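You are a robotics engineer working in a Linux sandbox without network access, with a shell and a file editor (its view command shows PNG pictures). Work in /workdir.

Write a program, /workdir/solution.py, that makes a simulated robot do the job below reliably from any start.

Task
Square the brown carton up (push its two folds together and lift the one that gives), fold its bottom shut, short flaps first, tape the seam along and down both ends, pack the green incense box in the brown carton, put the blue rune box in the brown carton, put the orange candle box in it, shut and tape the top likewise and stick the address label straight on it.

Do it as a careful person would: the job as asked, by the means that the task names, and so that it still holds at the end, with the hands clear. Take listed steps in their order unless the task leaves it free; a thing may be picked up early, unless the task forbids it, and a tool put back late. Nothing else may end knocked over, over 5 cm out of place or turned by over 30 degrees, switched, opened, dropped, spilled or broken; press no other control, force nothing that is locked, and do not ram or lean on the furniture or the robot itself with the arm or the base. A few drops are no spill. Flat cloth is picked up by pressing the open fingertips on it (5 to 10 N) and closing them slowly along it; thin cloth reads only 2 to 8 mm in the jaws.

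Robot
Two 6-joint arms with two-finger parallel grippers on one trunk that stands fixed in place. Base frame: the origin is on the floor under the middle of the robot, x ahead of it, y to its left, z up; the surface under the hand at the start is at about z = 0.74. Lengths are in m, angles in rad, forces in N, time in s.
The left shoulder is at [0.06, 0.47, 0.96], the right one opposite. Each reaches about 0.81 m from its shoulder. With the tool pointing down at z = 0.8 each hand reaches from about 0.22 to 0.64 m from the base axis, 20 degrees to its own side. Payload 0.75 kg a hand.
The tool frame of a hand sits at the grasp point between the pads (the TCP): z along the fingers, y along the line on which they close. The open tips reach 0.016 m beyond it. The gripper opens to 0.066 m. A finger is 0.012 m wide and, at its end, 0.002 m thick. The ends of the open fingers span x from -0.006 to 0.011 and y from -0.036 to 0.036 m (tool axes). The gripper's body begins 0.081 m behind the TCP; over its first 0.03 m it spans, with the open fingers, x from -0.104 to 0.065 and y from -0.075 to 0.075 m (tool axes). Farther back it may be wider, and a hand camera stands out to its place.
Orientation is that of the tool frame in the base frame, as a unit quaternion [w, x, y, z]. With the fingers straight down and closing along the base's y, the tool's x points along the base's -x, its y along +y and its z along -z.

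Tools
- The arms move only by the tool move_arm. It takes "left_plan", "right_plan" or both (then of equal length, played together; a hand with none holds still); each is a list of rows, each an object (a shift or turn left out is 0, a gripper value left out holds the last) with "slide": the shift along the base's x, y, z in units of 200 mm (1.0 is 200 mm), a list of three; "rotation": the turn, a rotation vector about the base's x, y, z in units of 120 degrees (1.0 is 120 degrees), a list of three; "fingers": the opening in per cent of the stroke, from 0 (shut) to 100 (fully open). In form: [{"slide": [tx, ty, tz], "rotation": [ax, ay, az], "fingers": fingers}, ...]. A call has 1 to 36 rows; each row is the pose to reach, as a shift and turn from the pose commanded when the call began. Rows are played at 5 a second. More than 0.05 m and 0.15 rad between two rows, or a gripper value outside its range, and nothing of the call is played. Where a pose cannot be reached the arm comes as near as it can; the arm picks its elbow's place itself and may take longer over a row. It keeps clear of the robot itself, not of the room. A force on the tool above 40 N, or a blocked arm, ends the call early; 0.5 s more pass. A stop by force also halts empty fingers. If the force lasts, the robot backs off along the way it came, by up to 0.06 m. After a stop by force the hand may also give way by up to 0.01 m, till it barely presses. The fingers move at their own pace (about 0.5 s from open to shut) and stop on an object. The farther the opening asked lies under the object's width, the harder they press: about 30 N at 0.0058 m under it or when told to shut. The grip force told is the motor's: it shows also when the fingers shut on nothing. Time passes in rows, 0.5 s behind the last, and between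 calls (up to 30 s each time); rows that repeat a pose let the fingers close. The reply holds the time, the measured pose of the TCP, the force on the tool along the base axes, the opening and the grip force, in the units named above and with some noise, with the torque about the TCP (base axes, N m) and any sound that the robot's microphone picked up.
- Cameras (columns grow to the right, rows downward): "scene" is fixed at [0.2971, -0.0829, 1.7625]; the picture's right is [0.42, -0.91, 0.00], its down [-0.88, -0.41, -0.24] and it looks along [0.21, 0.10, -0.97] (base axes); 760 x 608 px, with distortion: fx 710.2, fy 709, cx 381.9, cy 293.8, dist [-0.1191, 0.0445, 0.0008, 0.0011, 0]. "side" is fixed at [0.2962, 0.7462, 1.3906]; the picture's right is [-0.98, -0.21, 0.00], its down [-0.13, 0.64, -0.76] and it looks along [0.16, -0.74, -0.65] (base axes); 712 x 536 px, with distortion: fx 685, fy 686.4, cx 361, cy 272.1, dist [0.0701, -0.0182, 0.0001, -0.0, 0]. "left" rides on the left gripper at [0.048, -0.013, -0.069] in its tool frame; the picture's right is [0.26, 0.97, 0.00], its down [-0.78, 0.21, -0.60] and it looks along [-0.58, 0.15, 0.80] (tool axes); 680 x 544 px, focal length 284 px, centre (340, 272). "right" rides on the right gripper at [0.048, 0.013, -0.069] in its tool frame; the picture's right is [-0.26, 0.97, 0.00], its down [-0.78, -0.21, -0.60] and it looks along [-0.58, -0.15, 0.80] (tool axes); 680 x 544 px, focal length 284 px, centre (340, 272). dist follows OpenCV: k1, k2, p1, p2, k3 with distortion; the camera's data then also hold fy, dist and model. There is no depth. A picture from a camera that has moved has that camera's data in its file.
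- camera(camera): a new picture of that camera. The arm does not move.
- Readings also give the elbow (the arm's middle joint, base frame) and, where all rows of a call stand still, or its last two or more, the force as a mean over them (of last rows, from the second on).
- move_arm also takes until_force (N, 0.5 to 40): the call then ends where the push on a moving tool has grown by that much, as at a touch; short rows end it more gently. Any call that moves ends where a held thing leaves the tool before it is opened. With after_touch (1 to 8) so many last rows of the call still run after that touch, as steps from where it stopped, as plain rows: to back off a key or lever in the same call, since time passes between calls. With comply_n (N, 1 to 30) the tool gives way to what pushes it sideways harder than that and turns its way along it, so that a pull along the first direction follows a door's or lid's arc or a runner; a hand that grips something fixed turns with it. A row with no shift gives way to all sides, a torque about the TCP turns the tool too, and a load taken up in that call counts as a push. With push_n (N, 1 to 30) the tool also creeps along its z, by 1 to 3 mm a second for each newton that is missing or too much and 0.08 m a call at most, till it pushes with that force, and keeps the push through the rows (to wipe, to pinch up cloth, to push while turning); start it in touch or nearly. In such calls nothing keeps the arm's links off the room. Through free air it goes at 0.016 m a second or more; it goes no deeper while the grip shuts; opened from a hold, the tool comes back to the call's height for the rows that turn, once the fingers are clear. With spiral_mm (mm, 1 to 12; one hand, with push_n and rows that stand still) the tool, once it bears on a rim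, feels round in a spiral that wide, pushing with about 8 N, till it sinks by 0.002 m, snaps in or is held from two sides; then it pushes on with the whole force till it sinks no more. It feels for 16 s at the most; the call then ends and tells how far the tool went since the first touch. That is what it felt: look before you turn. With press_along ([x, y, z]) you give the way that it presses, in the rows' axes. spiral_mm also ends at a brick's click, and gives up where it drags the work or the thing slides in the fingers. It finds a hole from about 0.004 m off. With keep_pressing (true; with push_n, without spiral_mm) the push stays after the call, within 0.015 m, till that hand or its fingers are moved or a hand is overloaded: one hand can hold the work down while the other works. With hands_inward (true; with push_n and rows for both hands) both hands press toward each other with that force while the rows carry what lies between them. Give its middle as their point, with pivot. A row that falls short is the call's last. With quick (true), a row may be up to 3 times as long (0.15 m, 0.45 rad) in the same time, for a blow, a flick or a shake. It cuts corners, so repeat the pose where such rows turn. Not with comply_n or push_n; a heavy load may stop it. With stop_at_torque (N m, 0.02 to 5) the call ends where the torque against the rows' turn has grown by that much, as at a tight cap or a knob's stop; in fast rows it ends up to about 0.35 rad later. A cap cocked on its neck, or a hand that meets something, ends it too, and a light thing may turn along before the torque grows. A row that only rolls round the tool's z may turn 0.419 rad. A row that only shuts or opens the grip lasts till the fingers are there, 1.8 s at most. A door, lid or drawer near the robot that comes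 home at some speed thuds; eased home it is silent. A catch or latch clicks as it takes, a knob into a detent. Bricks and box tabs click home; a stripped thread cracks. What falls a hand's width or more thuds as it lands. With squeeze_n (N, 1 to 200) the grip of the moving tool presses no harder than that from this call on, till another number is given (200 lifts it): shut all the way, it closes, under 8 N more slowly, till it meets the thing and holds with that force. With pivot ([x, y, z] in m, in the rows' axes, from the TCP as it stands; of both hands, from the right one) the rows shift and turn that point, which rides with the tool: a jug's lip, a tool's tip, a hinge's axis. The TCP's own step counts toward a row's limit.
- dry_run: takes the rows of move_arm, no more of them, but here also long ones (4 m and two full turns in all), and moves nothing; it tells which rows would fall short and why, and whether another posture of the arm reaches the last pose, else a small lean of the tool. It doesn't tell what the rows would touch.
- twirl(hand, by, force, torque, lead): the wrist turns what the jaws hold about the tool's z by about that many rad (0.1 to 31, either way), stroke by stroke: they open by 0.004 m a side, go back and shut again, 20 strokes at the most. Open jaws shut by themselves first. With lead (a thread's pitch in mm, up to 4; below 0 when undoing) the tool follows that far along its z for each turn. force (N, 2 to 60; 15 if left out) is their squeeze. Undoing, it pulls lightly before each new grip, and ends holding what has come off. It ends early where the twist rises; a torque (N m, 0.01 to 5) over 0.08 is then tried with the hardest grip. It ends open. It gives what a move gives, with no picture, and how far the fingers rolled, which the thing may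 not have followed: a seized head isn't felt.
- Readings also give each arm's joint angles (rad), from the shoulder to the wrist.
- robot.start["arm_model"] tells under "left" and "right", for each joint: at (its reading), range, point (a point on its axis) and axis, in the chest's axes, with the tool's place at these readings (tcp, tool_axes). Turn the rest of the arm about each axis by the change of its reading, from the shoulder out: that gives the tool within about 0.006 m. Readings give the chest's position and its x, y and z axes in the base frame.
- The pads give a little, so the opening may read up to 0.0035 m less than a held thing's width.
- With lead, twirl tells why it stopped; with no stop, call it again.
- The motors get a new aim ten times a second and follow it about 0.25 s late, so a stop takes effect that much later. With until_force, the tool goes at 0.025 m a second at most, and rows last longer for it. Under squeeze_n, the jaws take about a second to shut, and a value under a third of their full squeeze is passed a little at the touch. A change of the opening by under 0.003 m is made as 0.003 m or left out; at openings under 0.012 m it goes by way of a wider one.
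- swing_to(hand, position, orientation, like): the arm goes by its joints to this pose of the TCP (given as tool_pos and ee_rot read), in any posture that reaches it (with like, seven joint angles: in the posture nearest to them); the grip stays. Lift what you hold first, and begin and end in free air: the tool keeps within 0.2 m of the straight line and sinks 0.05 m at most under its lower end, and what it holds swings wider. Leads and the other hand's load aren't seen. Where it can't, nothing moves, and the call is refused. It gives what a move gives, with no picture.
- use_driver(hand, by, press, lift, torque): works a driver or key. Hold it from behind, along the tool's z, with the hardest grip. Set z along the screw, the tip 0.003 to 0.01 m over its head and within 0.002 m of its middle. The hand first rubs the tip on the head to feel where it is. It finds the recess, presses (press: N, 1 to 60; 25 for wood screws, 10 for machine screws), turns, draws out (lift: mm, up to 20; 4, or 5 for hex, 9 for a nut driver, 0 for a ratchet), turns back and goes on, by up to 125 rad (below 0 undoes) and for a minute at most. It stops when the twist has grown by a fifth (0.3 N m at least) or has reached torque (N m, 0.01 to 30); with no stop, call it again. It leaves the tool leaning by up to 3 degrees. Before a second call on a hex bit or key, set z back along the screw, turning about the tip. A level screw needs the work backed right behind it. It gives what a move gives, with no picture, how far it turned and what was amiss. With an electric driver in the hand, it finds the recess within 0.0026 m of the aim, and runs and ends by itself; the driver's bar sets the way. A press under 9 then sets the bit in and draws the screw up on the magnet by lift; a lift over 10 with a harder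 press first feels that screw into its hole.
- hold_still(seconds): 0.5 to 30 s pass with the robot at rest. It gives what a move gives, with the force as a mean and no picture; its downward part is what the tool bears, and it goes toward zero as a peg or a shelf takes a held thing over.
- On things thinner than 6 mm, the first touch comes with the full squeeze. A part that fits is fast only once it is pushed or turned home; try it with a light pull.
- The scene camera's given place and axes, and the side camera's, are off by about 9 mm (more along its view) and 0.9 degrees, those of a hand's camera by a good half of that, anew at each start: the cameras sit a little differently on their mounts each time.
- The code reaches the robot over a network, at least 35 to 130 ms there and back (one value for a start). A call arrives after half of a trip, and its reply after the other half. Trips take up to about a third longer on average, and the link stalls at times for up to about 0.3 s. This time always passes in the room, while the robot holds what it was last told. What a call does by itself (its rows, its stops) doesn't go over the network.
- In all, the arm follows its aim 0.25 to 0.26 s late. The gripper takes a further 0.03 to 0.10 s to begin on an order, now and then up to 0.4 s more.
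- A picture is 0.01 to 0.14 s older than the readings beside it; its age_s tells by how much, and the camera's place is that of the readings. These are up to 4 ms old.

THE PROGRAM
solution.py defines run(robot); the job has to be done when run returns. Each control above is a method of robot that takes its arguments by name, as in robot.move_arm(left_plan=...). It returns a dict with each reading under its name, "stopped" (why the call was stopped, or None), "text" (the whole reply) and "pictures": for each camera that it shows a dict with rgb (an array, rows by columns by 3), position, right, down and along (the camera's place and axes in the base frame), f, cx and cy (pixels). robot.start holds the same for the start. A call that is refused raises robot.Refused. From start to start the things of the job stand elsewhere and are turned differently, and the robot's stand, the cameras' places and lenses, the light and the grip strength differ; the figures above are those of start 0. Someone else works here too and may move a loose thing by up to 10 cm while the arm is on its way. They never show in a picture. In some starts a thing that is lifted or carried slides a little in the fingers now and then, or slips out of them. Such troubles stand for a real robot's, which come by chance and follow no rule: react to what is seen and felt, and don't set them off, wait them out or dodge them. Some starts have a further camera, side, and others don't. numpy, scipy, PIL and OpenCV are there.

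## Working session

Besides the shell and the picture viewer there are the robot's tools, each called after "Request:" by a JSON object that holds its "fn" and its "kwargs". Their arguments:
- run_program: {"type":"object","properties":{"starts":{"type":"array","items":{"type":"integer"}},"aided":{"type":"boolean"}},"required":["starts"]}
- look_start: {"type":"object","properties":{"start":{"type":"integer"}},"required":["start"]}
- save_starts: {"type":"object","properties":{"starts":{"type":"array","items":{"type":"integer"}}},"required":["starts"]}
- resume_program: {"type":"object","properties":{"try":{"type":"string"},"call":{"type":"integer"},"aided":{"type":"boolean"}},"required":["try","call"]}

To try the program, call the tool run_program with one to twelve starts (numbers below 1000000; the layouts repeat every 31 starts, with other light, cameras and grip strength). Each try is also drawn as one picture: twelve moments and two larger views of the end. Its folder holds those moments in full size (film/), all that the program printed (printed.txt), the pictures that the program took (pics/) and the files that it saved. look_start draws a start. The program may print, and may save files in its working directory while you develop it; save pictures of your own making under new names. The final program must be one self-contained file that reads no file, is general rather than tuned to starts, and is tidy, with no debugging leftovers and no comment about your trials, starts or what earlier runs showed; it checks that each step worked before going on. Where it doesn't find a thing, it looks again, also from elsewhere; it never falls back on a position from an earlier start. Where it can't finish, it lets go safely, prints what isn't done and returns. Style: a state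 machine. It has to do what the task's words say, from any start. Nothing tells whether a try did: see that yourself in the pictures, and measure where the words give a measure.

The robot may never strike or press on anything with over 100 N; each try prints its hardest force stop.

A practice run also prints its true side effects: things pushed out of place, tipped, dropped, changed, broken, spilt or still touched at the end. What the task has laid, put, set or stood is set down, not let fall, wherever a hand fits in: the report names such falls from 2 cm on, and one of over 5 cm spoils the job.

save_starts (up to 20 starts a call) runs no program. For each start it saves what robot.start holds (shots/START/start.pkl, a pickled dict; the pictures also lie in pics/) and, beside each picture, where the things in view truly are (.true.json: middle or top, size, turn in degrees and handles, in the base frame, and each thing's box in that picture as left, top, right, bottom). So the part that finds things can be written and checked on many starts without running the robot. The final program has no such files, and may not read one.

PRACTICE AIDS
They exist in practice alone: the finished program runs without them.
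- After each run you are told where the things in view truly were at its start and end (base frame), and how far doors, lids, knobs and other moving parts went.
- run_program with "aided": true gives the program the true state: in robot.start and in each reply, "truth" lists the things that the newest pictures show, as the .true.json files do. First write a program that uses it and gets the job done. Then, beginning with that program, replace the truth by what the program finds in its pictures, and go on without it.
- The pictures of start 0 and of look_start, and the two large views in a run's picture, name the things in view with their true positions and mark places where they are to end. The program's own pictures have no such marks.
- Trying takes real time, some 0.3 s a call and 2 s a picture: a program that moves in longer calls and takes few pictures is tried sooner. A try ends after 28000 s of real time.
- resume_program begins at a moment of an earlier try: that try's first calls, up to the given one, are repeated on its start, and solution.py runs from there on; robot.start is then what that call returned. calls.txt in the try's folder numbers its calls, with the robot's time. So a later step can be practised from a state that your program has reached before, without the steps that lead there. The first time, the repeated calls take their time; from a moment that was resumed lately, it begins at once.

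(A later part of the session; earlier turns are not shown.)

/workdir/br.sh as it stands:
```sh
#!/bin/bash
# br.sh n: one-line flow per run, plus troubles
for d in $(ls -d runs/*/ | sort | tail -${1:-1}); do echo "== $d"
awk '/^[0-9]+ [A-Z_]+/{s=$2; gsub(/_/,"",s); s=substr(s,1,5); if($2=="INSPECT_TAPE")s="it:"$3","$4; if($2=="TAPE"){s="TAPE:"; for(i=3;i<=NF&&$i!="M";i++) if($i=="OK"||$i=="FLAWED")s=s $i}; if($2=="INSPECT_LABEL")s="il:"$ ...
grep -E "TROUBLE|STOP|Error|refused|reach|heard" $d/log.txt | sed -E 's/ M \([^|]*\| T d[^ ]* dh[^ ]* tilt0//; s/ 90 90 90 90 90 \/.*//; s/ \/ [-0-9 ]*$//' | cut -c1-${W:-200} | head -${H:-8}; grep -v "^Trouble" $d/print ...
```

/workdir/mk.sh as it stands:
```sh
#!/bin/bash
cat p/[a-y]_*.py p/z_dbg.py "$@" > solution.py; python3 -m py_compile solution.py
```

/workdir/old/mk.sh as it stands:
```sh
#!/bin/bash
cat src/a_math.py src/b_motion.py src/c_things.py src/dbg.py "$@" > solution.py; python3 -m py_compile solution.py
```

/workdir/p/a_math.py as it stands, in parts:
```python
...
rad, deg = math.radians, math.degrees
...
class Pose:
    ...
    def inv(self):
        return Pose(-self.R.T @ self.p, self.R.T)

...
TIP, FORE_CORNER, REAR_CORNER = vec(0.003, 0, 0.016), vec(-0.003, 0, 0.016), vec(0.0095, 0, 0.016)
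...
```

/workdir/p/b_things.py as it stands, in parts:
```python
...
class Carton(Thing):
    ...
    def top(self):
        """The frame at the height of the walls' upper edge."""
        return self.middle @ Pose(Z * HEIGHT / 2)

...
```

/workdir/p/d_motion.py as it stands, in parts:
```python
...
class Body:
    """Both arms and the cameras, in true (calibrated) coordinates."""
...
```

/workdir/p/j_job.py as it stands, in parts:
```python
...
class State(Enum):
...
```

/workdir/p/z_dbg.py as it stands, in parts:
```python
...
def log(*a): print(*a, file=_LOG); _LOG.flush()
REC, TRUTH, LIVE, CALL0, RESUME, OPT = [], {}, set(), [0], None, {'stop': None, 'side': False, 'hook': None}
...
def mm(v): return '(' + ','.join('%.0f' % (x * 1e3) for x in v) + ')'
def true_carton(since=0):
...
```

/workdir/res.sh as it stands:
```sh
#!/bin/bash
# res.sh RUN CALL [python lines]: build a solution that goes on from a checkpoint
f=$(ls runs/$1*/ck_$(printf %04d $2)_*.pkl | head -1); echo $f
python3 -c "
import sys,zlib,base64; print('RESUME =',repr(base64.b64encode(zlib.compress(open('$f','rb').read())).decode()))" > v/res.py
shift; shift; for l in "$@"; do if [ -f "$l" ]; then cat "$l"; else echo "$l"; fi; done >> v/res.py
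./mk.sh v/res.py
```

Request:
{"fn": "run_program", "kwargs": {"starts": [186,207,210,158,159,161,163], "aided": true}}

```text
start 186: the program ran to its end; ended at 1499 s after 835 calls; force stops 0; side effects: none; picture: runs/107_start186/film.png
truly, at the start (base frame, m): brown carton middle [0.465, 0.085, 0.742], turned -90.0 degrees; green incense box middle [0.509, 0.244, 0.762], turned 0.0 degrees; brown carton inside top [0.42, 0.085, 0.818], turned -90.0 degrees; blue rune box middle [0.422, -0.314, 0.765], turned -114.0 degrees; orange candle box middle [0.521, -0.332, 0.774], turned -103.0 degrees; address label middle [0.516, 0.379, 0.824], turned -3.0 degrees; brown carton left bottom flap middle [0.38, 0.12, 0.748], turned to 0.0 degrees (shut 90.0, open 0.0); brown carton left wall middle [0.465, 0.12, 0.748], turned to 2.0 degrees (shut 90.0, open 0.0); brown carton front bottom flap middle [0.376, 0.085, 0.742], turned to 0.0 degrees (shut 90.0, open 0.0); brown carton left top flap middle [0.55, 0.12, 0.748], turned to 0.0 degrees (shut 90.0, open 0.0); brown carton front top flap middle [0.554, 0.085, 0.742], turned to 0.0 degrees (shut 90.0, open 0.0); order board middle [0.514, 0.344, 0.744], turned -3.0 degrees; label feeder middle [0.517, 0.405, 0.786], turned -3.0 degrees; brown carton back bottom flap middle [0.376, -0.065, 0.751], turned to 0.0 degrees (shut 90.0, open 0.0); brown carton back wall middle [0.465, -0.065, 0.751], turned to 178.0 degrees (shut 90.0, open 0.0); brown carton back top flap middle [0.554, -0.065, 0.751], turned to 0.0 degrees (shut 90.0, open 0.0)
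truly, at the end (base frame, m): brown carton middle [0.525, -0.028, 0.792], turned -57.0 degrees; green incense box middle [0.424, -0.091, 0.76], turned 126.0 degrees; brown carton inside top [0.461, -0.07, 0.748], turned -57.0 degrees; blue rune box middle [0.505, -0.092, 0.763], turned -57.0 degrees; orange candle box middle [0.456, -0.017, 0.772], turned 32.0 degrees; address label middle [0.437, -0.084, 0.845], turned -147.0 degrees; brown carton back top flap middle [0.429, -0.092, 0.843], turned to 90.1 degrees (shut 90.0, open 0.0); brown carton back wall middle [0.397, -0.113, 0.792], turned to 90.1 degrees (shut 90.0, open 0.0); brown carton left top flap middle [0.42, -0.009, 0.839], turned to 89.8 degrees (shut 90.0, open 0.0); brown carton left wall middle [0.399, 0.023, 0.792], turned to 89.9 degrees (shut 90.0, open 0.0); brown carton right top flap middle [0.502, -0.132, 0.839], turned to 89.8 degrees (shut 90.0, open 0.0); brown carton back bottom flap middle [0.429, -0.092, 0.742], turned to 90.0 degrees (shut 90.0, open 0.0); brown carton front top flap middle [0.493, -0.049, 0.843], turned to 90.1 degrees (shut 90.0, open 0.0); brown carton right wall middle [0.523, -0.164, 0.792], turned to 89.9 degrees (shut 90.0, open 0.0); brown carton left bottom flap middle [0.42, -0.009, 0.745], turned to 89.7 degrees (shut 90.0, open 0.0); order board middle [0.514, 0.344, 0.744], turned -3.0 degrees
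truly, parts that move: brown carton left bottom flap turns from 90 (shut) to 0 (open) degrees: 0 at the start, -21 to 99.5 on the way, 89.7 at the end; brown carton left wall turns from 90 (shut) to 0 (open) degrees: 2 at the start, 2 to 108.9 on the way, 89.9 at the end; brown carton front bottom flap turns from 90 (shut) to 0 (open) degrees: 0 at the start, -1.5 to 90.3 on the way, 90 at the end; brown carton left top flap turns from 90 (shut) to 0 (open) degrees: 0 at the start, -42.2 to 94.2 on the way, 89.8 at the end; brown carton front top flap turns from 90 (shut) to 0 (open) degrees: 0 at the start, -40.9 to 90.3 on the way, 90.1 at the end; brown carton back bottom flap turns from 90 (shut) to 0 (open) degrees: 0 at the start, -1.4 to 90.3 on the way, 90 at the end; brown carton back wall turns from 90 (shut) to 0 (open) degrees: 178 at the start, 71.1 to 178 on the way, 90.1 at the end; brown carton back top flap turns from 90 (shut) to 0 (open) degrees: 0 at the start, -40.8 to 90.3 on the way, 90.1 at the end
The job is done.

start 207: the program ran to its end; ended at 1591 s after 886 calls; force stops 0; side effects: none; picture: runs/107_start207/film.png
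truly, at the start (base frame, m): brown carton middle [0.459, -0.001, 0.742], turned -104.0 degrees; green incense box middle [0.598, 0.285, 0.762], turned 91.0 degrees; brown carton inside top [0.416, 0.009, 0.818], turned -104.0 degrees; blue rune box middle [0.38, -0.369, 0.765], turned -92.0 degrees; orange candle box middle [0.479, -0.35, 0.774], turned -81.0 degrees; address label middle [0.463, 0.29, 0.824], turned 88.0 degrees; label feeder middle [0.437, 0.291, 0.786], turned 88.0 degrees; brown carton left bottom flap middle [0.385, 0.053, 0.748], turned to 0.0 degrees (shut 90.0, open 0.0); brown carton front bottom flap middle [0.373, 0.02, 0.742], turned to 0.0 degrees (shut 90.0, open 0.0); order board middle [0.498, 0.289, 0.744], turned 88.0 degrees; brown carton left wall middle [0.468, 0.033, 0.748], turned to 2.0 degrees (shut 90.0, open 0.0); brown carton back bottom flap middle [0.337, -0.125, 0.751], turned to 0.0 degrees (shut 90.0, open 0.0); brown carton right bottom flap middle [0.332, -0.16, 0.744], turned to -0.0 degrees (shut 90.0, open 0.0); brown carton back wall middle [0.423, -0.147, 0.751], turned to 178.0 degrees (shut 90.0, open 0.0); brown carton right wall middle [0.414, -0.181, 0.744], turned to 2.0 degrees (shut 90.0, open 0.0); brown carton left top flap middle [0.55, 0.012, 0.748], turned to 0.0 degrees (shut 90.0, open 0.0)
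truly, at the end (base frame, m): brown carton middle [0.522, 0.038, 0.792], turned -60.0 degrees; green incense box middle [0.424, -0.034, 0.76], turned 121.0 degrees; brown carton inside top [0.455, 0.0, 0.748], turned -60.0 degrees; blue rune box middle [0.498, -0.028, 0.763], turned -60.0 degrees; orange candle box middle [0.448, 0.05, 0.772], turned 29.0 degrees; address label middle [0.439, -0.016, 0.845], turned -154.0 degrees; brown carton left wall middle [0.401, 0.094, 0.792], turned to 87.7 degrees (shut 90.0, open 0.0); brown carton left top flap middle [0.421, 0.062, 0.839], turned to 89.8 degrees (shut 90.0, open 0.0); label feeder middle [0.437, 0.291, 0.786], turned 88.0 degrees; brown carton back wall middle [0.392, -0.043, 0.792], turned to 92.3 degrees (shut 90.0, open 0.0); brown carton back top flap middle [0.425, -0.024, 0.843], turned to 90.0 degrees (shut 90.0, open 0.0); brown carton right top flap middle [0.492, -0.067, 0.839], turned to 89.8 degrees (shut 90.0, open 0.0); brown carton left bottom flap middle [0.421, 0.062, 0.745], turned to 89.7 degrees (shut 90.0, open 0.0); brown carton front top flap middle [0.489, 0.019, 0.843], turned to 90.2 degrees (shut 90.0, open 0.0); brown carton back bottom flap middle [0.425, -0.024, 0.742], turned to 90.0 degrees (shut 90.0, open 0.0); brown carton right wall middle [0.512, -0.1, 0.792], turned to 87.7 degrees (shut 90.0, open 0.0)
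truly, parts that move: brown carton left bottom flap turns from 90 (shut) to 0 (open) degrees: 0 at the start, -20.3 to 90 on the way, 89.7 at the end; brown carton front bottom flap turns from 90 (shut) to 0 (open) degrees: 0 at the start, -1.1 to 90.3 on the way, 90 at the end; brown carton left wall turns from 90 (shut) to 0 (open) degrees: 2 at the start, 2 to 108.4 on the way, 87.7 at the end; brown carton back bottom flap turns from 90 (shut) to 0 (open) degrees: 0 at the start, -1.5 to 90.3 on the way, 90 at the end; brown carton right bottom flap turns from 90 (shut) to 0 (open) degrees: -0 at the start, -20.4 to 102.1 on the way, 89.7 at the end; brown carton back wall turns from 90 (shut) to 0 (open) degrees: 178 at the start, 71.6 to 178 on the way, 92.3 at the end; brown carton right wall turns from 90 (shut) to 0 (open) degrees: 2 at the start, 2 to 108.4 on the way, 87.7 at the end; brown carton left top flap turns from 90 (shut) to 0 (open) degrees: 0 at the start, -40.3 to 93.5 on the way, 89.8 at the end
Trouble as I tried to press the long flaps in: the carton is not as expected
Trouble as I tried to press the long flaps in: the carton is not as expected
The job is done.

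start 210: the program ran to its end; ended at 938 s after 512 calls; force stops 0; side effects: none; picture: runs/107_start210/film.png
truly, at the start (base frame, m): brown carton middle [0.414, 0.057, 0.742], turned -80.0 degrees; green incense box middle [0.584, 0.325, 0.762], turned 87.0 degrees; brown carton inside top [0.37, 0.049, 0.818], turned -80.0 degrees; blue rune box middle [0.45, -0.325, 0.765], turned -97.0 degrees; orange candle box middle [0.551, -0.314, 0.774], turned -86.0 degrees; address label middle [0.45, 0.34, 0.824], turned 84.0 degrees; brown carton left wall middle [0.408, 0.091, 0.748], turned to 2.0 degrees (shut 90.0, open 0.0); brown carton left bottom flap middle [0.325, 0.076, 0.748], turned to 0.0 degrees (shut 90.0, open 0.0); label feeder middle [0.424, 0.343, 0.786], turned 84.0 degrees; brown carton left top flap middle [0.492, 0.106, 0.748], turned to 0.0 degrees (shut 90.0, open 0.0); brown carton front bottom flap middle [0.327, 0.041, 0.742], turned to 0.0 degrees (shut 90.0, open 0.0); brown carton front top flap middle [0.502, 0.072, 0.742], turned to 0.0 degrees (shut 90.0, open 0.0); order board middle [0.485, 0.336, 0.744], turned 84.0 degrees; brown carton back bottom flap middle [0.353, -0.107, 0.751], turned to 0.0 degrees (shut 90.0, open 0.0); brown carton back wall middle [0.441, -0.091, 0.751], turned to 178.0 degrees (shut 90.0, open 0.0); brown carton back top flap middle [0.528, -0.075, 0.751], turned to 0.0 degrees (shut 90.0, open 0.0)
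truly, at the end (base frame, m): brown carton middle [0.488, -0.011, 0.792], turned -94.0 degrees; green incense box middle [0.515, 0.32, 0.762], turned 83.0 degrees; brown carton inside top [0.411, -0.006, 0.748], turned -94.0 degrees; blue rune box middle [0.45, -0.325, 0.765], turned -97.0 degrees; orange candle box middle [0.551, -0.314, 0.774], turned -86.0 degrees; address label middle [0.45, 0.34, 0.824], turned 84.0 degrees; label feeder middle [0.424, 0.343, 0.786], turned 84.0 degrees; brown carton right top flap middle [0.402, -0.143, 0.868], turned to -41.3 degrees (shut 90.0, open 0.0); order board middle [0.485, 0.336, 0.744], turned 84.0 degrees; brown carton left top flap middle [0.42, 0.13, 0.868], turned to -41.6 degrees (shut 90.0, open 0.0); brown carton right wall middle [0.404, -0.118, 0.792], turned to 89.4 degrees (shut 90.0, open 0.0); brown carton back top flap middle [0.311, -0.001, 0.873], turned to -38.8 degrees (shut 90.0, open 0.0); brown carton left wall middle [0.418, 0.105, 0.792], turned to 89.4 degrees (shut 90.0, open 0.0); brown carton front top flap middle [0.512, -0.013, 0.873], turned to -38.7 degrees (shut 90.0, open 0.0); brown carton back wall middle [0.334, -0.002, 0.792], turned to 90.6 degrees (shut 90.0, open 0.0); brown carton right bottom flap middle [0.406, -0.08, 0.745], turned to 89.7 degrees (shut 90.0, open 0.0)
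truly, parts that move: brown carton left wall turns from 90 (shut) to 0 (open) degrees: 2 at the start, 2 to 109.6 on the way, 89.4 at the end; brown carton left bottom flap turns from 90 (shut) to 0 (open) degrees: 0 at the start, -20.8 to 90.4 on the way, 89.7 at the end; brown carton left top flap turns from 90 (shut) to 0 (open) degrees: 0 at the start, -41.6 to 0.3 on the way, -41.6 at the end; brown carton front bottom flap turns from 90 (shut) to 0 (open) degrees: 0 at the start, -1.5 to 90.3 on the way, 90 at the end; brown carton front top flap turns from 90 (shut) to 0 (open) degrees: 0 at the start, -38.8 to 1.9 on the way, -38.7 at the end; brown carton back bottom flap turns from 90 (shut) to 0 (open) degrees: 0 at the start, -1.4 to 90.3 on the way, 90 at the end; brown carton back wall turns from 90 (shut) to 0 (open) degrees: 178 at the start, 70.4 to 178 on the way, 90.6 at the end; brown carton back top flap turns from 90 (shut) to 0 (open) degrees: 0 at the start, -38.9 to 1.5 on the way, -38.8 at the end
Trouble as I tried to pick a box up: the green incense box is not where it was
Trouble as I tried to pick a box up: the left arm has no way to do this
Trouble as I tried to pick a box up: the left arm has no way to do this
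Trouble as I tried to pick a box up: the left arm has no way to do this
Trouble as I tried to pick a box up: the left arm has no way to do this

start 158: the program ran to its end; ended at 1206 s after 692 calls; force stops 0; side effects: none; picture: runs/107_start158/film.png
truly, at the start (base frame, m): brown carton middle [0.464, 0.03, 0.742], turned -87.0 degrees; green incense box middle [0.411, 0.354, 0.762], turned -97.0 degrees; brown carton inside top [0.42, 0.027, 0.818], turned -87.0 degrees; blue rune box middle [0.507, -0.586, 0.765], turned 12.0 degrees; orange candle box middle [0.464, -0.494, 0.774], turned 23.0 degrees; address label middle [0.543, 0.33, 0.824], turned -100.0 degrees; brown carton back bottom flap middle [0.383, -0.124, 0.751], turned to 0.0 degrees (shut 90.0, open 0.0); brown carton back wall middle [0.471, -0.12, 0.751], turned to 178.0 degrees (shut 90.0, open 0.0); brown carton back top flap middle [0.56, -0.116, 0.751], turned to 0.0 degrees (shut 90.0, open 0.0); red tape gun middle [0.598, -0.434, 0.778], turned 117.0 degrees; brown carton left bottom flap middle [0.378, 0.061, 0.748], turned to 0.0 degrees (shut 90.0, open 0.0); brown carton front bottom flap middle [0.376, 0.025, 0.742], turned to 0.0 degrees (shut 90.0, open 0.0); tape gun board middle [0.54, -0.451, 0.744], turned 17.0 degrees; brown carton left wall middle [0.463, 0.065, 0.748], turned to 2.0 degrees (shut 90.0, open 0.0); brown carton front top flap middle [0.553, 0.034, 0.742], turned to 0.0 degrees (shut 90.0, open 0.0); brown carton left top flap middle [0.548, 0.069, 0.748], turned to 0.0 degrees (shut 90.0, open 0.0)
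truly, at the end (base frame, m): brown carton middle [0.523, -0.029, 0.792], turned -56.0 degrees; green incense box middle [0.428, -0.103, 0.76], turned -54.0 degrees; brown carton inside top [0.459, -0.071, 0.748], turned -56.0 degrees; blue rune box middle [0.501, -0.095, 0.763], turned 123.0 degrees; orange candle box middle [0.451, -0.017, 0.772], turned -147.0 degrees; address label middle [0.486, -0.051, 0.845], turned -146.0 degrees; brown carton back top flap middle [0.426, -0.093, 0.843], turned to 89.8 degrees (shut 90.0, open 0.0); brown carton back wall middle [0.395, -0.114, 0.792], turned to 90.1 degrees (shut 90.0, open 0.0); brown carton left top flap middle [0.418, -0.01, 0.839], turned to 89.7 degrees (shut 90.0, open 0.0); brown carton right top flap middle [0.499, -0.133, 0.839], turned to 89.7 degrees (shut 90.0, open 0.0); brown carton left wall middle [0.397, 0.022, 0.792], turned to 89.9 degrees (shut 90.0, open 0.0); brown carton back bottom flap middle [0.426, -0.093, 0.742], turned to 90.0 degrees (shut 90.0, open 0.0); brown carton front top flap middle [0.491, -0.05, 0.843], turned to 90.0 degrees (shut 90.0, open 0.0); brown carton right wall middle [0.52, -0.164, 0.792], turned to 89.9 degrees (shut 90.0, open 0.0); brown carton left bottom flap middle [0.418, -0.01, 0.745], turned to 89.7 degrees (shut 90.0, open 0.0); order board middle [0.509, 0.336, 0.744], turned -100.0 degrees
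truly, parts that move: brown carton back bottom flap turns from 90 (shut) to 0 (open) degrees: 0 at the start, -1.4 to 90.3 on the way, 90 at the end; brown carton back wall turns from 90 (shut) to 0 (open) degrees: 178 at the start, 70.7 to 178 on the way, 90.1 at the end; brown carton back top flap turns from 90 (shut) to 0 (open) degrees: 0 at the start, -41.1 to 90.3 on the way, 89.8 at the end; brown carton left bottom flap turns from 90 (shut) to 0 (open) degrees: 0 at the start, -21.2 to 93.1 on the way, 89.7 at the end; brown carton front bottom flap turns from 90 (shut) to 0 (open) degrees: 0 at the start, -1.5 to 90.3 on the way, 90 at the end; brown carton left wall turns from 90 (shut) to 0 (open) degrees: 2 at the start, 2 to 109.3 on the way, 89.9 at the end; brown carton front top flap turns from 90 (shut) to 0 (open) degrees: 0 at the start, -34.7 to 90 on the way, 90 at the end; brown carton left top flap turns from 90 (shut) to 0 (open) degrees: 0 at the start, -41.6 to 90 on the way, 89.7 at the end
The job is done.

start 159: the program ran to its end; ended at 1593 s after 860 calls; force stops 0; side effects: none; picture: runs/107_start159/film.png
truly, at the start (base frame, m): brown carton middle [0.359, -0.07, 0.742], turned -79.0 degrees; green incense box middle [0.368, 0.268, 0.762], turned -83.0 degrees; brown carton inside top [0.315, -0.079, 0.818], turned -79.0 degrees; blue rune box middle [0.351, -0.465, 0.765], turned -79.0 degrees; orange candle box middle [0.443, -0.423, 0.774], turned -68.0 degrees; address label middle [0.503, 0.278, 0.824], turned -86.0 degrees; brown carton back wall middle [0.387, -0.218, 0.751], turned to 178.0 degrees (shut 90.0, open 0.0); brown carton back top flap middle [0.474, -0.201, 0.751],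 turned to 0.0 degrees (shut 90.0, open 0.0); brown carton back bottom flap middle [0.3, -0.234, 0.751], turned to 0.0 degrees (shut 90.0, open 0.0); brown carton left wall middle [0.352, -0.036, 0.748], turned to 2.0 degrees (shut 90.0, open 0.0); brown carton left top flap middle [0.436, -0.02, 0.748], turned to 0.0 degrees (shut 90.0, open 0.0); brown carton left bottom flap middle [0.269, -0.052, 0.748], turned to 0.0 degrees (shut 90.0, open 0.0); brown carton front top flap middle [0.446, -0.054, 0.742], turned to 0.0 degrees (shut 90.0, open 0.0); brown carton front bottom flap middle [0.272, -0.087, 0.742], turned to 0.0 degrees (shut 90.0, open 0.0); tape gun board middle [0.486, -0.5, 0.744], turned -74.0 degrees; order board middle [0.468, 0.276, 0.744], turned -86.0 degrees
truly, at the end (base frame, m): brown carton middle [0.524, -0.026, 0.792], turned -57.0 degrees; green incense box middle [0.428, -0.103, 0.76], turned -56.0 degrees; blue rune box middle [0.503, -0.091, 0.763], turned 123.0 degrees; orange candle box middle [0.454, -0.017, 0.772], turned 123.0 degrees; address label middle [0.437, -0.08, 0.845], turned -146.0 degrees; brown carton back top flap middle [0.428, -0.09, 0.843], turned to 90.1 degrees (shut 90.0, open 0.0); brown carton back wall middle [0.396, -0.111, 0.792], turned to 90.1 degrees (shut 90.0, open 0.0); brown carton left top flap middle [0.419, -0.007, 0.839], turned to 89.9 degrees (shut 90.0, open 0.0); brown carton left wall middle [0.398, 0.025, 0.792], turned to 89.9 degrees (shut 90.0, open 0.0); brown carton right top flap middle [0.501, -0.13, 0.839], turned to 89.9 degrees (shut 90.0, open 0.0); brown carton back bottom flap middle [0.428, -0.09, 0.742], turned to 90.0 degrees (shut 90.0, open 0.0); order board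 middle [0.468, 0.276, 0.744], turned -86.0 degrees; brown carton front top flap middle [0.492, -0.047, 0.843], turned to 90.2 degrees (shut 90.0, open 0.0); brown carton right wall middle [0.522, -0.162, 0.792], turned to 89.9 degrees (shut 90.0, open 0.0); label feeder middle [0.529, 0.28, 0.786], turned -86.0 degrees; brown carton left bottom flap middle [0.419, -0.007, 0.745], turned to 89.7 degrees (shut 90.0, open 0.0)
truly, parts that move: brown carton back wall turns from 90 (shut) to 0 (open) degrees: 178 at the start, 71.3 to 178 on the way, 90.1 at the end; brown carton back top flap turns from 90 (shut) to 0 (open) degrees: 0 at the start, -39.2 to 90.3 on the way, 90.1 at the end; brown carton back bottom flap turns from 90 (shut) to 0 (open) degrees: 0 at the start, -1.5 to 90.3 on the way, 90 at the end; brown carton left wall turns from 90 (shut) to 0 (open) degrees: 2 at the start, 2 to 108.7 on the way, 89.9 at the end; brown carton left top flap turns from 90 (shut) to 0 (open) degrees: 0 at the start, -40.7 to 90 on the way, 89.9 at the end; brown carton left bottom flap turns from 90 (shut) to 0 (open) degrees: 0 at the start, -21.3 to 90 on the way, 89.7 at the end; brown carton front top flap turns from 90 (shut) to 0 (open) degrees: 0 at the start, -37.7 to 90.3 on the way, 90.2 at the end; brown carton front bottom flap turns from 90 (shut) to 0 (open) degrees: 0 at the start, 0 to 90.3 on the way, 90 at the end
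Trouble as I tried to fold the long flaps: the left hand has missed its flap
Trouble as I tried to press the long flaps in: the carton is not as expected
The job is done.

start 161: the program ran to its end; ended at 1211 s after 684 calls; force stops 0; side effects: none; picture: runs/107_start161/film.png
truly, at the start (base frame, m): brown carton middle [0.465, 0.035, 0.742], turned -90.0 degrees; green incense box middle [0.488, 0.293, 0.762], turned -78.0 degrees; brown carton inside top [0.42, 0.035, 0.818], turned -90.0 degrees; blue rune box middle [0.417, -0.432, 0.765], turned -78.0 degrees; orange candle box middle [0.508, -0.388, 0.774], turned -67.0 degrees; address label middle [0.622, 0.315, 0.824], turned -81.0 degrees; brown carton left bottom flap middle [0.38, 0.07, 0.748], turned to 0.0 degrees (shut 90.0, open 0.0); brown carton back bottom flap middle [0.376, -0.115, 0.751], turned to 0.0 degrees (shut 90.0, open 0.0); brown carton front bottom flap middle [0.376, 0.035, 0.742], turned to 0.0 degrees (shut 90.0, open 0.0); brown carton left wall middle [0.465, 0.07, 0.748], turned to 2.0 degrees (shut 90.0, open 0.0); brown carton back wall middle [0.465, -0.115, 0.751], turned to 178.0 degrees (shut 90.0, open 0.0); brown carton left top flap middle [0.55, 0.07, 0.748], turned to 0.0 degrees (shut 90.0, open 0.0); brown carton front top flap middle [0.554, 0.035, 0.742], turned to 0.0 degrees (shut 90.0, open 0.0); brown carton back top flap middle [0.554, -0.115, 0.751], turned to 0.0 degrees (shut 90.0, open 0.0); order board middle [0.587, 0.309, 0.744], turned -81.0 degrees
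truly, at the end (base frame, m): brown carton middle [0.522, -0.026, 0.792], turned -57.0 degrees; green incense box middle [0.426, -0.102, 0.76], turned -57.0 degrees; brown carton inside top [0.458, -0.068, 0.748], turned -57.0 degrees; blue rune box middle [0.5, -0.092, 0.763], turned 123.0 degrees; orange candle box middle [0.452, -0.018, 0.772], turned 32.0 degrees; address label middle [0.435, -0.079, 0.845], turned -147.0 degrees; brown carton back top flap middle [0.426, -0.09, 0.843], turned to 90.0 degrees (shut 90.0, open 0.0); brown carton back wall middle [0.394, -0.111, 0.792], turned to 90.1 degrees (shut 90.0, open 0.0); brown carton left top flap middle [0.417, -0.007, 0.839], turned to 89.9 degrees (shut 90.0, open 0.0); brown carton left wall middle [0.396, 0.025, 0.792], turned to 89.9 degrees (shut 90.0, open 0.0); brown carton right top flap middle [0.498, -0.13, 0.839], turned to 89.9 degrees (shut 90.0, open 0.0); brown carton back bottom flap middle [0.426, -0.09, 0.742], turned to 90.0 degrees (shut 90.0, open 0.0); brown carton front top flap middle [0.49, -0.047, 0.843], turned to 90.2 degrees (shut 90.0, open 0.0); brown carton right wall middle [0.519, -0.162, 0.792], turned to 89.9 degrees (shut 90.0, open 0.0); brown carton left bottom flap middle [0.417, -0.007, 0.745], turned to 89.7 degrees (shut 90.0, open 0.0); brown carton front bottom flap middle [0.49, -0.047, 0.742], turned to 90.0 degrees (shut 90.0, open 0.0)
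truly, parts that move: brown carton left bottom flap turns from 90 (shut) to 0 (open) degrees: 0 at the start, -21.3 to 94.7 on the way, 89.7 at the end; brown carton back bottom flap turns from 90 (shut) to 0 (open) degrees: 0 at the start, -1.4 to 90.3 on the way, 90 at the end; brown carton front bottom flap turns from 90 (shut) to 0 (open) degrees: 0 at the start, -1.5 to 90.3 on the way, 90 at the end; brown carton left wall turns from 90 (shut) to 0 (open) degrees: 2 at the start, 2 to 108.4 on the way, 89.9 at the end; brown carton back wall turns from 90 (shut) to 0 (open) degrees: 178 at the start, 71.6 to 178 on the way, 90.1 at the end; brown carton left top flap turns from 90 (shut) to 0 (open) degrees: 0 at the start, -41.9 to 90.3 on the way, 89.9 at the end; brown carton front top flap turns from 90 (shut) to 0 (open) degrees: 0 at the start, -36.2 to 90.3 on the way, 90.2 at the end; brown carton back top flap turns from 90 (shut) to 0 (open) degrees: 0 at the start, -41 to 90.3 on the way, 90 at the end
The job is done.

start 163: the program ran to its end; ended at 1246 s after 730 calls; force stops 0; side effects: none; picture: runs/107_start163/film.png
truly, at the start (base frame, m): brown carton middle [0.465, 0.009, 0.742], turned -105.0 degrees; green incense box middle [0.365, 0.335, 0.762], turned -87.0 degrees; brown carton inside top [0.422, 0.021, 0.818], turned -105.0 degrees; blue rune box middle [0.437, -0.35, 0.765], turned -94.0 degrees; orange candle box middle [0.537, -0.333, 0.774], turned -83.0 degrees; address label middle [0.5, 0.335, 0.824], turned -90.0 degrees; brown carton left bottom flap middle [0.392, 0.065, 0.748], turned to 0.0 degrees (shut 90.0, open 0.0); brown carton front bottom flap middle [0.379, 0.033, 0.742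], turned to 0.0 degrees (shut 90.0, open 0.0); label feeder middle [0.526, 0.335, 0.786], turned -90.0 degrees; brown carton left wall middle [0.474, 0.043, 0.748], turned to 2.0 degrees (shut 90.0, open 0.0); order board middle [0.465, 0.335, 0.744], turned -90.0 degrees; brown carton back bottom flap middle [0.34, -0.112, 0.751], turned to 0.0 degrees (shut 90.0, open 0.0); brown carton right bottom flap middle [0.335, -0.147, 0.744], turned to -0.0 degrees (shut 90.0, open 0.0); brown carton left top flap middle [0.556, 0.021, 0.748], turned to 0.0 degrees (shut 90.0, open 0.0); brown carton back wall middle [0.426, -0.135, 0.751], turned to 178.0 degrees (shut 90.0, open 0.0); brown carton right wall middle [0.417, -0.169, 0.744], turned to 2.0 degrees (shut 90.0, open 0.0)
truly, at the end (base frame, m): brown carton middle [0.541, -0.047, 0.792], turned -56.0 degrees; green incense box middle [0.445, -0.125, 0.76], turned -55.0 degrees; brown carton inside top [0.478, -0.089, 0.748], turned -56.0 degrees; blue rune box middle [0.52, -0.114, 0.763], turned -57.0 degrees; orange candle box middle [0.47, -0.038, 0.772], turned 33.0 degrees; address label middle [0.503, -0.072, 0.845], turned -146.0 degrees; brown carton back wall middle [0.414, -0.132, 0.792], turned to 90.3 degrees (shut 90.0, open 0.0); brown carton back top flap middle [0.446, -0.111, 0.843], turned to 89.9 degrees (shut 90.0, open 0.0); brown carton left top flap middle [0.437, -0.028, 0.839], turned to 89.9 degrees (shut 90.0, open 0.0); brown carton right top flap middle [0.519, -0.151, 0.839], turned to 89.9 degrees (shut 90.0, open 0.0); brown carton left wall middle [0.416, 0.004, 0.792], turned to 89.7 degrees (shut 90.0, open 0.0); brown carton back bottom flap middle [0.446, -0.111, 0.742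], turned to 90.0 degrees (shut 90.0, open 0.0); brown carton front top flap middle [0.51, -0.068, 0.843], turned to 90.2 degrees (shut 90.0, open 0.0); order board middle [0.465, 0.335, 0.744], turned -90.0 degrees; brown carton left bottom flap middle [0.437, -0.028, 0.745], turned to 89.7 degrees (shut 90.0, open 0.0); brown carton right wall middle [0.54, -0.183, 0.792], turned to 89.7 degrees (shut 90.0, open 0.0)
truly, parts that move: brown carton left bottom flap turns from 90 (shut) to 0 (open) degrees: 0 at the start, -21 to 90 on the way, 89.7 at the end; brown carton front bottom flap turns from 90 (shut) to 0 (open) degrees: 0 at the start, -1 to 90.3 on the way, 90 at the end; brown carton left wall turns from 90 (shut) to 0 (open) degrees: 2 at the start, 2 to 110.2 on the way, 89.7 at the end; brown carton back bottom flap turns from 90 (shut) to 0 (open) degrees: 0 at the start, -1.5 to 90.3 on the way, 90 at the end; brown carton right bottom flap turns from 90 (shut) to 0 (open) degrees: -0 at the start, -20.6 to 96.8 on the way, 89.7 at the end; brown carton left top flap turns from 90 (shut) to 0 (open) degrees: 0 at the start, -41.2 to 90 on the way, 89.9 at the end; brown carton back wall turns from 90 (shut) to 0 (open) degrees: 178 at the start, 69.8 to 178 on the way, 90.3 at the end; brown carton right wall turns from 90 (shut) to 0 (open) degrees: 2 at the start, 2 to 110.2 on the way, 89.7 at the end
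The job is done.
```

```bash
cd /workdir && ./br.sh 7;  cat > fl.sh <<'EOF'
for d in runs/$1*; do grep -E "^[0-9]+ (STAND|TRUE_UP|BEND|SHORT_FLAPS|LONG_FLAPS|CREASE)" $d/log.txt | head -${2:-6} | awk -v d=$(basename $d) '{s=$0; sub(/.*tilt[0-9]+ /,"",s); sub(/ \/.*/,"",s); printf "%s%s[%s] ", (NR==1?d" ":""), substr($2,1,2), s} END{if(NR)print ""}' | cut -c1-260; done
EOF
bash fl.sh 107 5
```

```text
== runs/107_start158/
SURVE SQUAR STAND TRUEU BEND SHORT SHORT LONGF CREAS TURN TAKEG TAPE:OK it:##0.62,##0.56 PUTGU TURN TIPOV STAND SPREA SPREA PICK STOW PICK STOW PICK STOW SHORT LONGF CREAS TURN TAKEG TAPE:OK it:##0.62,##0.53 PUTGU PEEL STICK il:True addre(2,-34,53)1 M0.0 
The job is done.
== runs/107_start159/
SURVE LINEU SQUAR STAND BEND SHORT SHORT LONGF!153 RECOV TURN LONGF CREAS TURN CREAS!271 RECOV TURN TAKEG TAPE:FLAWED it:##........-0.01,.....-0.01 TAPE:OK it:##0.61,##0.49 PUTGU TURN TIPOV STAND SPREA SPREA PICK STOW PICK STOW PICK STOW SHORT LONGF CREAS TURN TAKEG TAPE:OK it:##0.62,##0.38 PUTGU PEEL STICK il:True addre(3,26,53)0 M0.6 
153 LONG_FLAPS TROUBLE #179 the left hand has missed its flap ['fold_long_flaps', 'take'] cf0.73 last0.73 92 85 89 52 -1
271 CREASE TROUBLE #285 the carton is not as expected ['crease_long_flaps', 'watch'] cf0.90 last0.64 M (422,1,866) h93 90 87 87 45 45 | T d(-6,0,0) dh-6.2 tilt2 90 87 87 46 46
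The job is done.
== runs/107_start161/
SURVE SQUAR STAND TRUEU BEND SHORT LONGF CREAS TURN TAKEG TAPE:OK it:##0.61,##0.42 PUTGU TURN TIPOV STAND SPREA SPREA PICK STOW PICK STOW PICK STOW SHORT LONGF CREAS TURN TAKEG TAPE:OK it:##0.60,##0.42 PUTGU PEEL STICK il:True addre(4,25,53)-0 M-0.1 
The job is done.
== runs/107_start163/
SURVE LINEU SQUAR STAND BEND SHORT SHORT LONGF CREAS TURN TAKEG TAPE:OK it:##0.59,##0.47 PUTGU TURN TIPOV STAND SPREA SPREA PICK STOW PICK STOW PICK STOW SHORT LONGF CREAS TURN TAKEG TAPE:OK it:##0.61,##0.51 PUTGU PEEL STICK il:True addre(1,-31,53)0 M0.7 
The job is done.
== runs/107_start186/
SURVE LINEU SQUAR STAND BEND SHORT LONGF CREAS TURN TAKEG TAPE:OK it:.##0.15,##0.51 TAPE:OK it:.##0.18,##0.54 TAPE:OK it:##0.21,##0.53 PUTGU TURN TIPOV STAND SPREA SPREA PICK STOW PICK STOW PICK STOW SHORT LONGF LONGF CREAS TURN TAKEG TAPE:OK it:##0.20,##0.51 PUTGU PEEL STICK il:True addre(2,27,53)-1 M-0.5 
  #776 swing_to was refused: it found no way there; nothing moved
The job is done.
== runs/107_start207/
SURVE LINEU SQUAR STAND TRUEU BEND SHORT SHORT LONGF CREAS!217 RECOV TURN CREAS!255 RECOV TURN CREAS TURN TAKEG TAPE:OK it:##0.49,##0.44 PUTGU TURN TIPOV STAND SPREA SPREA PICK STOW PICK STOW PICK STOW SHORT LONGF LONGF CREAS TURN TAKEG TAPE:OK it:##0.36,##0.42 PUTGU TURN PEEL STICK il:True addre(-3,22,53)-4 M-4.4 
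217 CREASE TROUBLE #231 the carton is not as expected ['crease_long_flaps', 'watch'] cf0.95 last0.66 M (424,14,866) h91 90 87 87 45 45 | T d(58,8,-0) dh-3.9 tilt2 89 87 86 41 29
255 CREASE TROUBLE #269 the carton is not as expected ['crease_long_flaps', 'watch'] cf0.89 last0.41 M (419,-0,866) h90 90 87 87 45 45 | T d(58,3,2) dh-1.6 tilt3 88 88 88 45 31
The job is done.
== runs/107_start210/
SURVE LINEU SQUAR STAND BEND SHORT LONGF CREAS TURN TAKEG TAPE:FLAWED it:##0.58,##0.57 TAPE:OK it:##0.54,##0.57 PUTGU TURN TIPOV STAND SPREA SPREA PICK!456 RECOV PICK!470 RECOV PICK!485 RECOV PICK!497 RECOV PICK!509 
456 PICK TROUBLE #461 the green incense box is not where it was ['pick', 'come_to', 'confirm'] last0.01 89 -42 -41 -39 -39
470 PICK TROUBLE #476 the left arm has no way to do this ['pick', 'picking', 'plan'] last0.81 89 -42 -41 -39 -39
485 PICK TROUBLE #488 the left arm has no way to do this ['pick', 'picking', 'plan'] last0.80 89 -42 -41 -39 -39
497 PICK TROUBLE #500 the left arm has no way to do this ['pick', 'picking', 'plan'] last0.80 89 -42 -41 -39 -39
509 PICK TROUBLE #512 the left arm has no way to do this ['pick', 'picking', 'plan'] last0.80 89 -42 -41 -39 -39
107_start158 ST[86 -8 -8 1 0] TR[88 -8 -9 1 0] BE[88 31 31 1 0] SH[88 51 61 1 -1] SH[88 65 64 -2 -1] 
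107_start159 ST[88 -8 -9 1 0] BE[89 30 31 1 0] SH[87 50 50 1 -0] SH[87 51 53 0 1] LO[92 85 89 52 -1] 
107_start161 ST[87 -8 -8 1 0] TR[88 -8 -9 1 0] BE[89 31 31 1 0] SH[87 63 61 -2 -1] LO[90 85 85 34 31] 
107_start163 ST[87 -8 -8 0 0] BE[89 31 30 0 0] SH[87 49 66 -1 -1] SH[87 51 63 -1 -2] LO[90 85 85 36 25] 
107_start186 ST[88 -8 -9 1 0] BE[89 32 31 1 0] SH[87 64 62 -2 -1] LO[90 85 85 35 30] CR[90 86 86 44 44] 
107_start207 ST[86 -8 -8 1 0] TR[89 -8 -8 1 0] BE[89 30 31 1 0] SH[87 52 50 1 -1] SH[87 59 65 -1 -1] 
107_start210 ST[87 -9 -8 1 0] BE[89 30 29 1 0] SH[87 64 63 -2 -1] LO[90 86 85 35 30] CR[90 86 86 44 44] 
```

```bash
cd /workdir && cat > v/sf.py <<'EOF'
import sys as _sys
_fo = Body.follow
def _dfo(j, paths, pace=0.025, *a, **k):
    f = _sys._getframe(1)
    if f.f_code.co_name != 'sweep': return _fo(j, paths, pace, *a, **k)
    U = j.carton.top.inv(); n = len(paths[j.left])
    for i in range(n):
        _fo(j, {arm: s[i:i + 1] for arm, s in paths.items()}, pace); P, th, fl = true_carton(0); r = REC[-1][2]; Q = U @ P
        log('  ', i, *[mm(U @ a.pose @ TIP) + mm(U @ a.aim @ TIP) + '%.0f' % r[a.hand + '_wrist_force'][2] for a in j.arms], 'c', mm(Q.p), '%.0f' % deg(Q.yaw), 'sk%.0f' % th, *['%.0f' % v for v in fl['bottom']], '/', *['%.0f' % v for v in fl['top'][2:]])
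Body.follow = _dfo
OPT['stop']=lambda j,s: s is not State.CREASE or j.visits[s]>0
EOF
grep -E "^(1[0-9][0-9]|2[0-9][0-9]) " runs/107_start207/log.txt | sed -E 's/ M \([^|]*\|//' | cut -c1-150; ./res.sh 107_start207 217 v/sf.py
```

```text
119 TRUE_UP cf0.83 w0.95 T d(3,0,-0) dh-0.1 tilt0 89 -8 -8 1 0 / 0 -0 0 0
141 BEND cf0.94 w0.85 T d(2,-1,-0) dh-1.0 tilt0 89 30 31 1 0 / 0 -0 2 1
153 SHORT_FLAPS cf0.81 w0.89 T d(3,-0,-0) dh-0.0 tilt0 87 52 50 1 -1 / 0 -0 1 0
166 SHORT_FLAPS cf0.87 w0.84 T d(2,0,-0) dh-0.5 tilt0 87 59 65 -1 -1 / 0 -0 0 0
179 LONG_FLAPS cf0.67 w0.76 T d(2,-0,0) dh-1.0 tilt0 90 85 85 36 23 / 0 -0 1 1
217 CREASE TROUBLE #231 the carton is not as expected ['crease_long_flaps', 'watch'] cf0.95 last0.66 T d(58,8,-0) dh-3.9 tilt2 89 87 86 41 29 / 0 -0 2
231 RECOVER T d(4,-0,0) dh-0.3 tilt0 89 87 86 41 29 / 0 -0 2 -1
240 TURN cf0.82 w0.88 T d(2,-0,-0) dh0.0 tilt0 89 87 86 41 28 / 0 -0 -1 2
255 CREASE TROUBLE #269 the carton is not as expected ['crease_long_flaps', 'watch'] cf0.89 last0.41 T d(58,3,2) dh-1.6 tilt3 88 88 88 45 31 / 0 0 2 -
269 RECOVER T d(2,-3,2) dh0.8 tilt1 88 88 88 45 31 / 0 0 1 -1
278 TURN cf0.67 w0.80 T d(2,-2,0) dh-0.1 tilt0 87 89 88 45 31 / 0 0 -0 2
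293 CREASE cf0.83 w0.84 T d(0,-1,0) dh-0.3 tilt0 88 89 88 48 45 / 0 0 2 -0
runs/107_start207/ck_0217_CREASE.pkl
```

Request:
{"fn": "resume_program", "kwargs": {"try": "107_start207", "call": 217, "aided": true}}

```text
start 207: the program ran to its end; ended at 384 s after 0 calls; force stops 0; side effects: none; picture: runs/108_start207/film.png
truly, at the start (base frame, m): brown carton middle [0.459, -0.001, 0.742], turned -104.0 degrees; green incense box middle [0.598, 0.285, 0.762], turned 91.0 degrees; brown carton inside top [0.416, 0.009, 0.818], turned -104.0 degrees; blue rune box middle [0.38, -0.369, 0.765], turned -92.0 degrees; orange candle box middle [0.479, -0.35, 0.774], turned -81.0 degrees; address label middle [0.463, 0.29, 0.824], turned 88.0 degrees; label feeder middle [0.437, 0.291, 0.786], turned 88.0 degrees; brown carton left bottom flap middle [0.385, 0.053, 0.748], turned to 0.0 degrees (shut 90.0, open 0.0); brown carton front bottom flap middle [0.373, 0.02, 0.742], turned to 0.0 degrees (shut 90.0, open 0.0); order board middle [0.498, 0.289, 0.744], turned 88.0 degrees; brown carton left wall middle [0.468, 0.033, 0.748], turned to 2.0 degrees (shut 90.0, open 0.0); brown carton back bottom flap middle [0.337, -0.125, 0.751], turned to 0.0 degrees (shut 90.0, open 0.0); brown carton right bottom flap middle [0.332, -0.16, 0.744], turned to -0.0 degrees (shut 90.0, open 0.0); brown carton back wall middle [0.423, -0.147, 0.751], turned to 178.0 degrees (shut 90.0, open 0.0); brown carton right wall middle [0.414, -0.181, 0.744], turned to 2.0 degrees (shut 90.0, open 0.0); brown carton left top flap middle [0.55, 0.012, 0.748], turned to 0.0 degrees (shut 90.0, open 0.0)
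truly, at the end (base frame, m): brown carton middle [0.344, 0.01, 0.866], turned -88.0 degrees; green incense box middle [0.598, 0.285, 0.762], turned 91.0 degrees; brown carton inside top [0.421, 0.013, 0.911], turned -88.0 degrees; blue rune box middle [0.38, -0.369, 0.765], turned -92.0 degrees; orange candle box middle [0.479, -0.35, 0.774], turned -81.0 degrees; address label middle [0.463, 0.29, 0.824], turned 88.0 degrees; brown carton left bottom flap middle [0.419, 0.087, 0.916], turned to 85.4 degrees (shut 90.0, open 0.0); brown carton right bottom flap middle [0.424, -0.06, 0.916], turned to 85.4 degrees (shut 90.0, open 0.0); brown carton left wall middle [0.417, 0.125, 0.866], turned to 89.9 degrees (shut 90.0, open 0.0); brown carton front bottom flap middle [0.367, 0.011, 0.948], turned to 35.9 degrees (shut 90.0, open 0.0); brown carton right wall middle [0.425, -0.098, 0.866], turned to 89.9 degrees (shut 90.0, open 0.0); brown carton back bottom flap middle [0.483, 0.016, 0.952], turned to 23.4 degrees (shut 90.0, open 0.0); label feeder middle [0.437, 0.291, 0.786], turned 88.0 degrees; brown carton left top flap middle [0.417, 0.125, 0.782], turned to 0.0 degrees (shut 90.0, open 0.0); brown carton right top flap middle [0.425, -0.098, 0.782], turned to -0.0 degrees (shut 90.0, open 0.0); brown carton back wall middle [0.498, 0.016, 0.866], turned to 90.1 degrees (shut 90.0, open 0.0)
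truly, parts that move: brown carton left bottom flap turns from 90 (shut) to 0 (open) degrees: 0 at the start, -20.3 to 88.1 on the way, 85.4 at the end; brown carton front bottom flap turns from 90 (shut) to 0 (open) degrees: 0 at the start, -1.1 to 70.5 on the way, 35.9 at the end; brown carton left wall turns from 90 (shut) to 0 (open) degrees: 2 at the start, 2 to 108.4 on the way, 89.9 at the end; brown carton back bottom flap turns from 90 (shut) to 0 (open) degrees: 0 at the start, -1.5 to 45.9 on the way, 23.4 at the end; brown carton right bottom flap turns from 90 (shut) to 0 (open) degrees: -0 at the start, -20.4 to 102.1 on the way, 85.4 at the end; brown carton back wall turns from 90 (shut) to 0 (open) degrees: 178 at the start, 71.6 to 178 on the way, 90.1 at the end; brown carton right wall turns from 90 (shut) to 0 (open) degrees: 2 at the start, 2 to 108.4 on the way, 89.9 at the end; brown carton left top flap turns from 90 (shut) to 0 (open) degrees: 0 at the start, 0 to 0 on the way, 0 at the end
```

```bash
cd /workdir && cat runs/108*/log.txt | cut -c1-250
```

```text
calls 217 cpu 0
```

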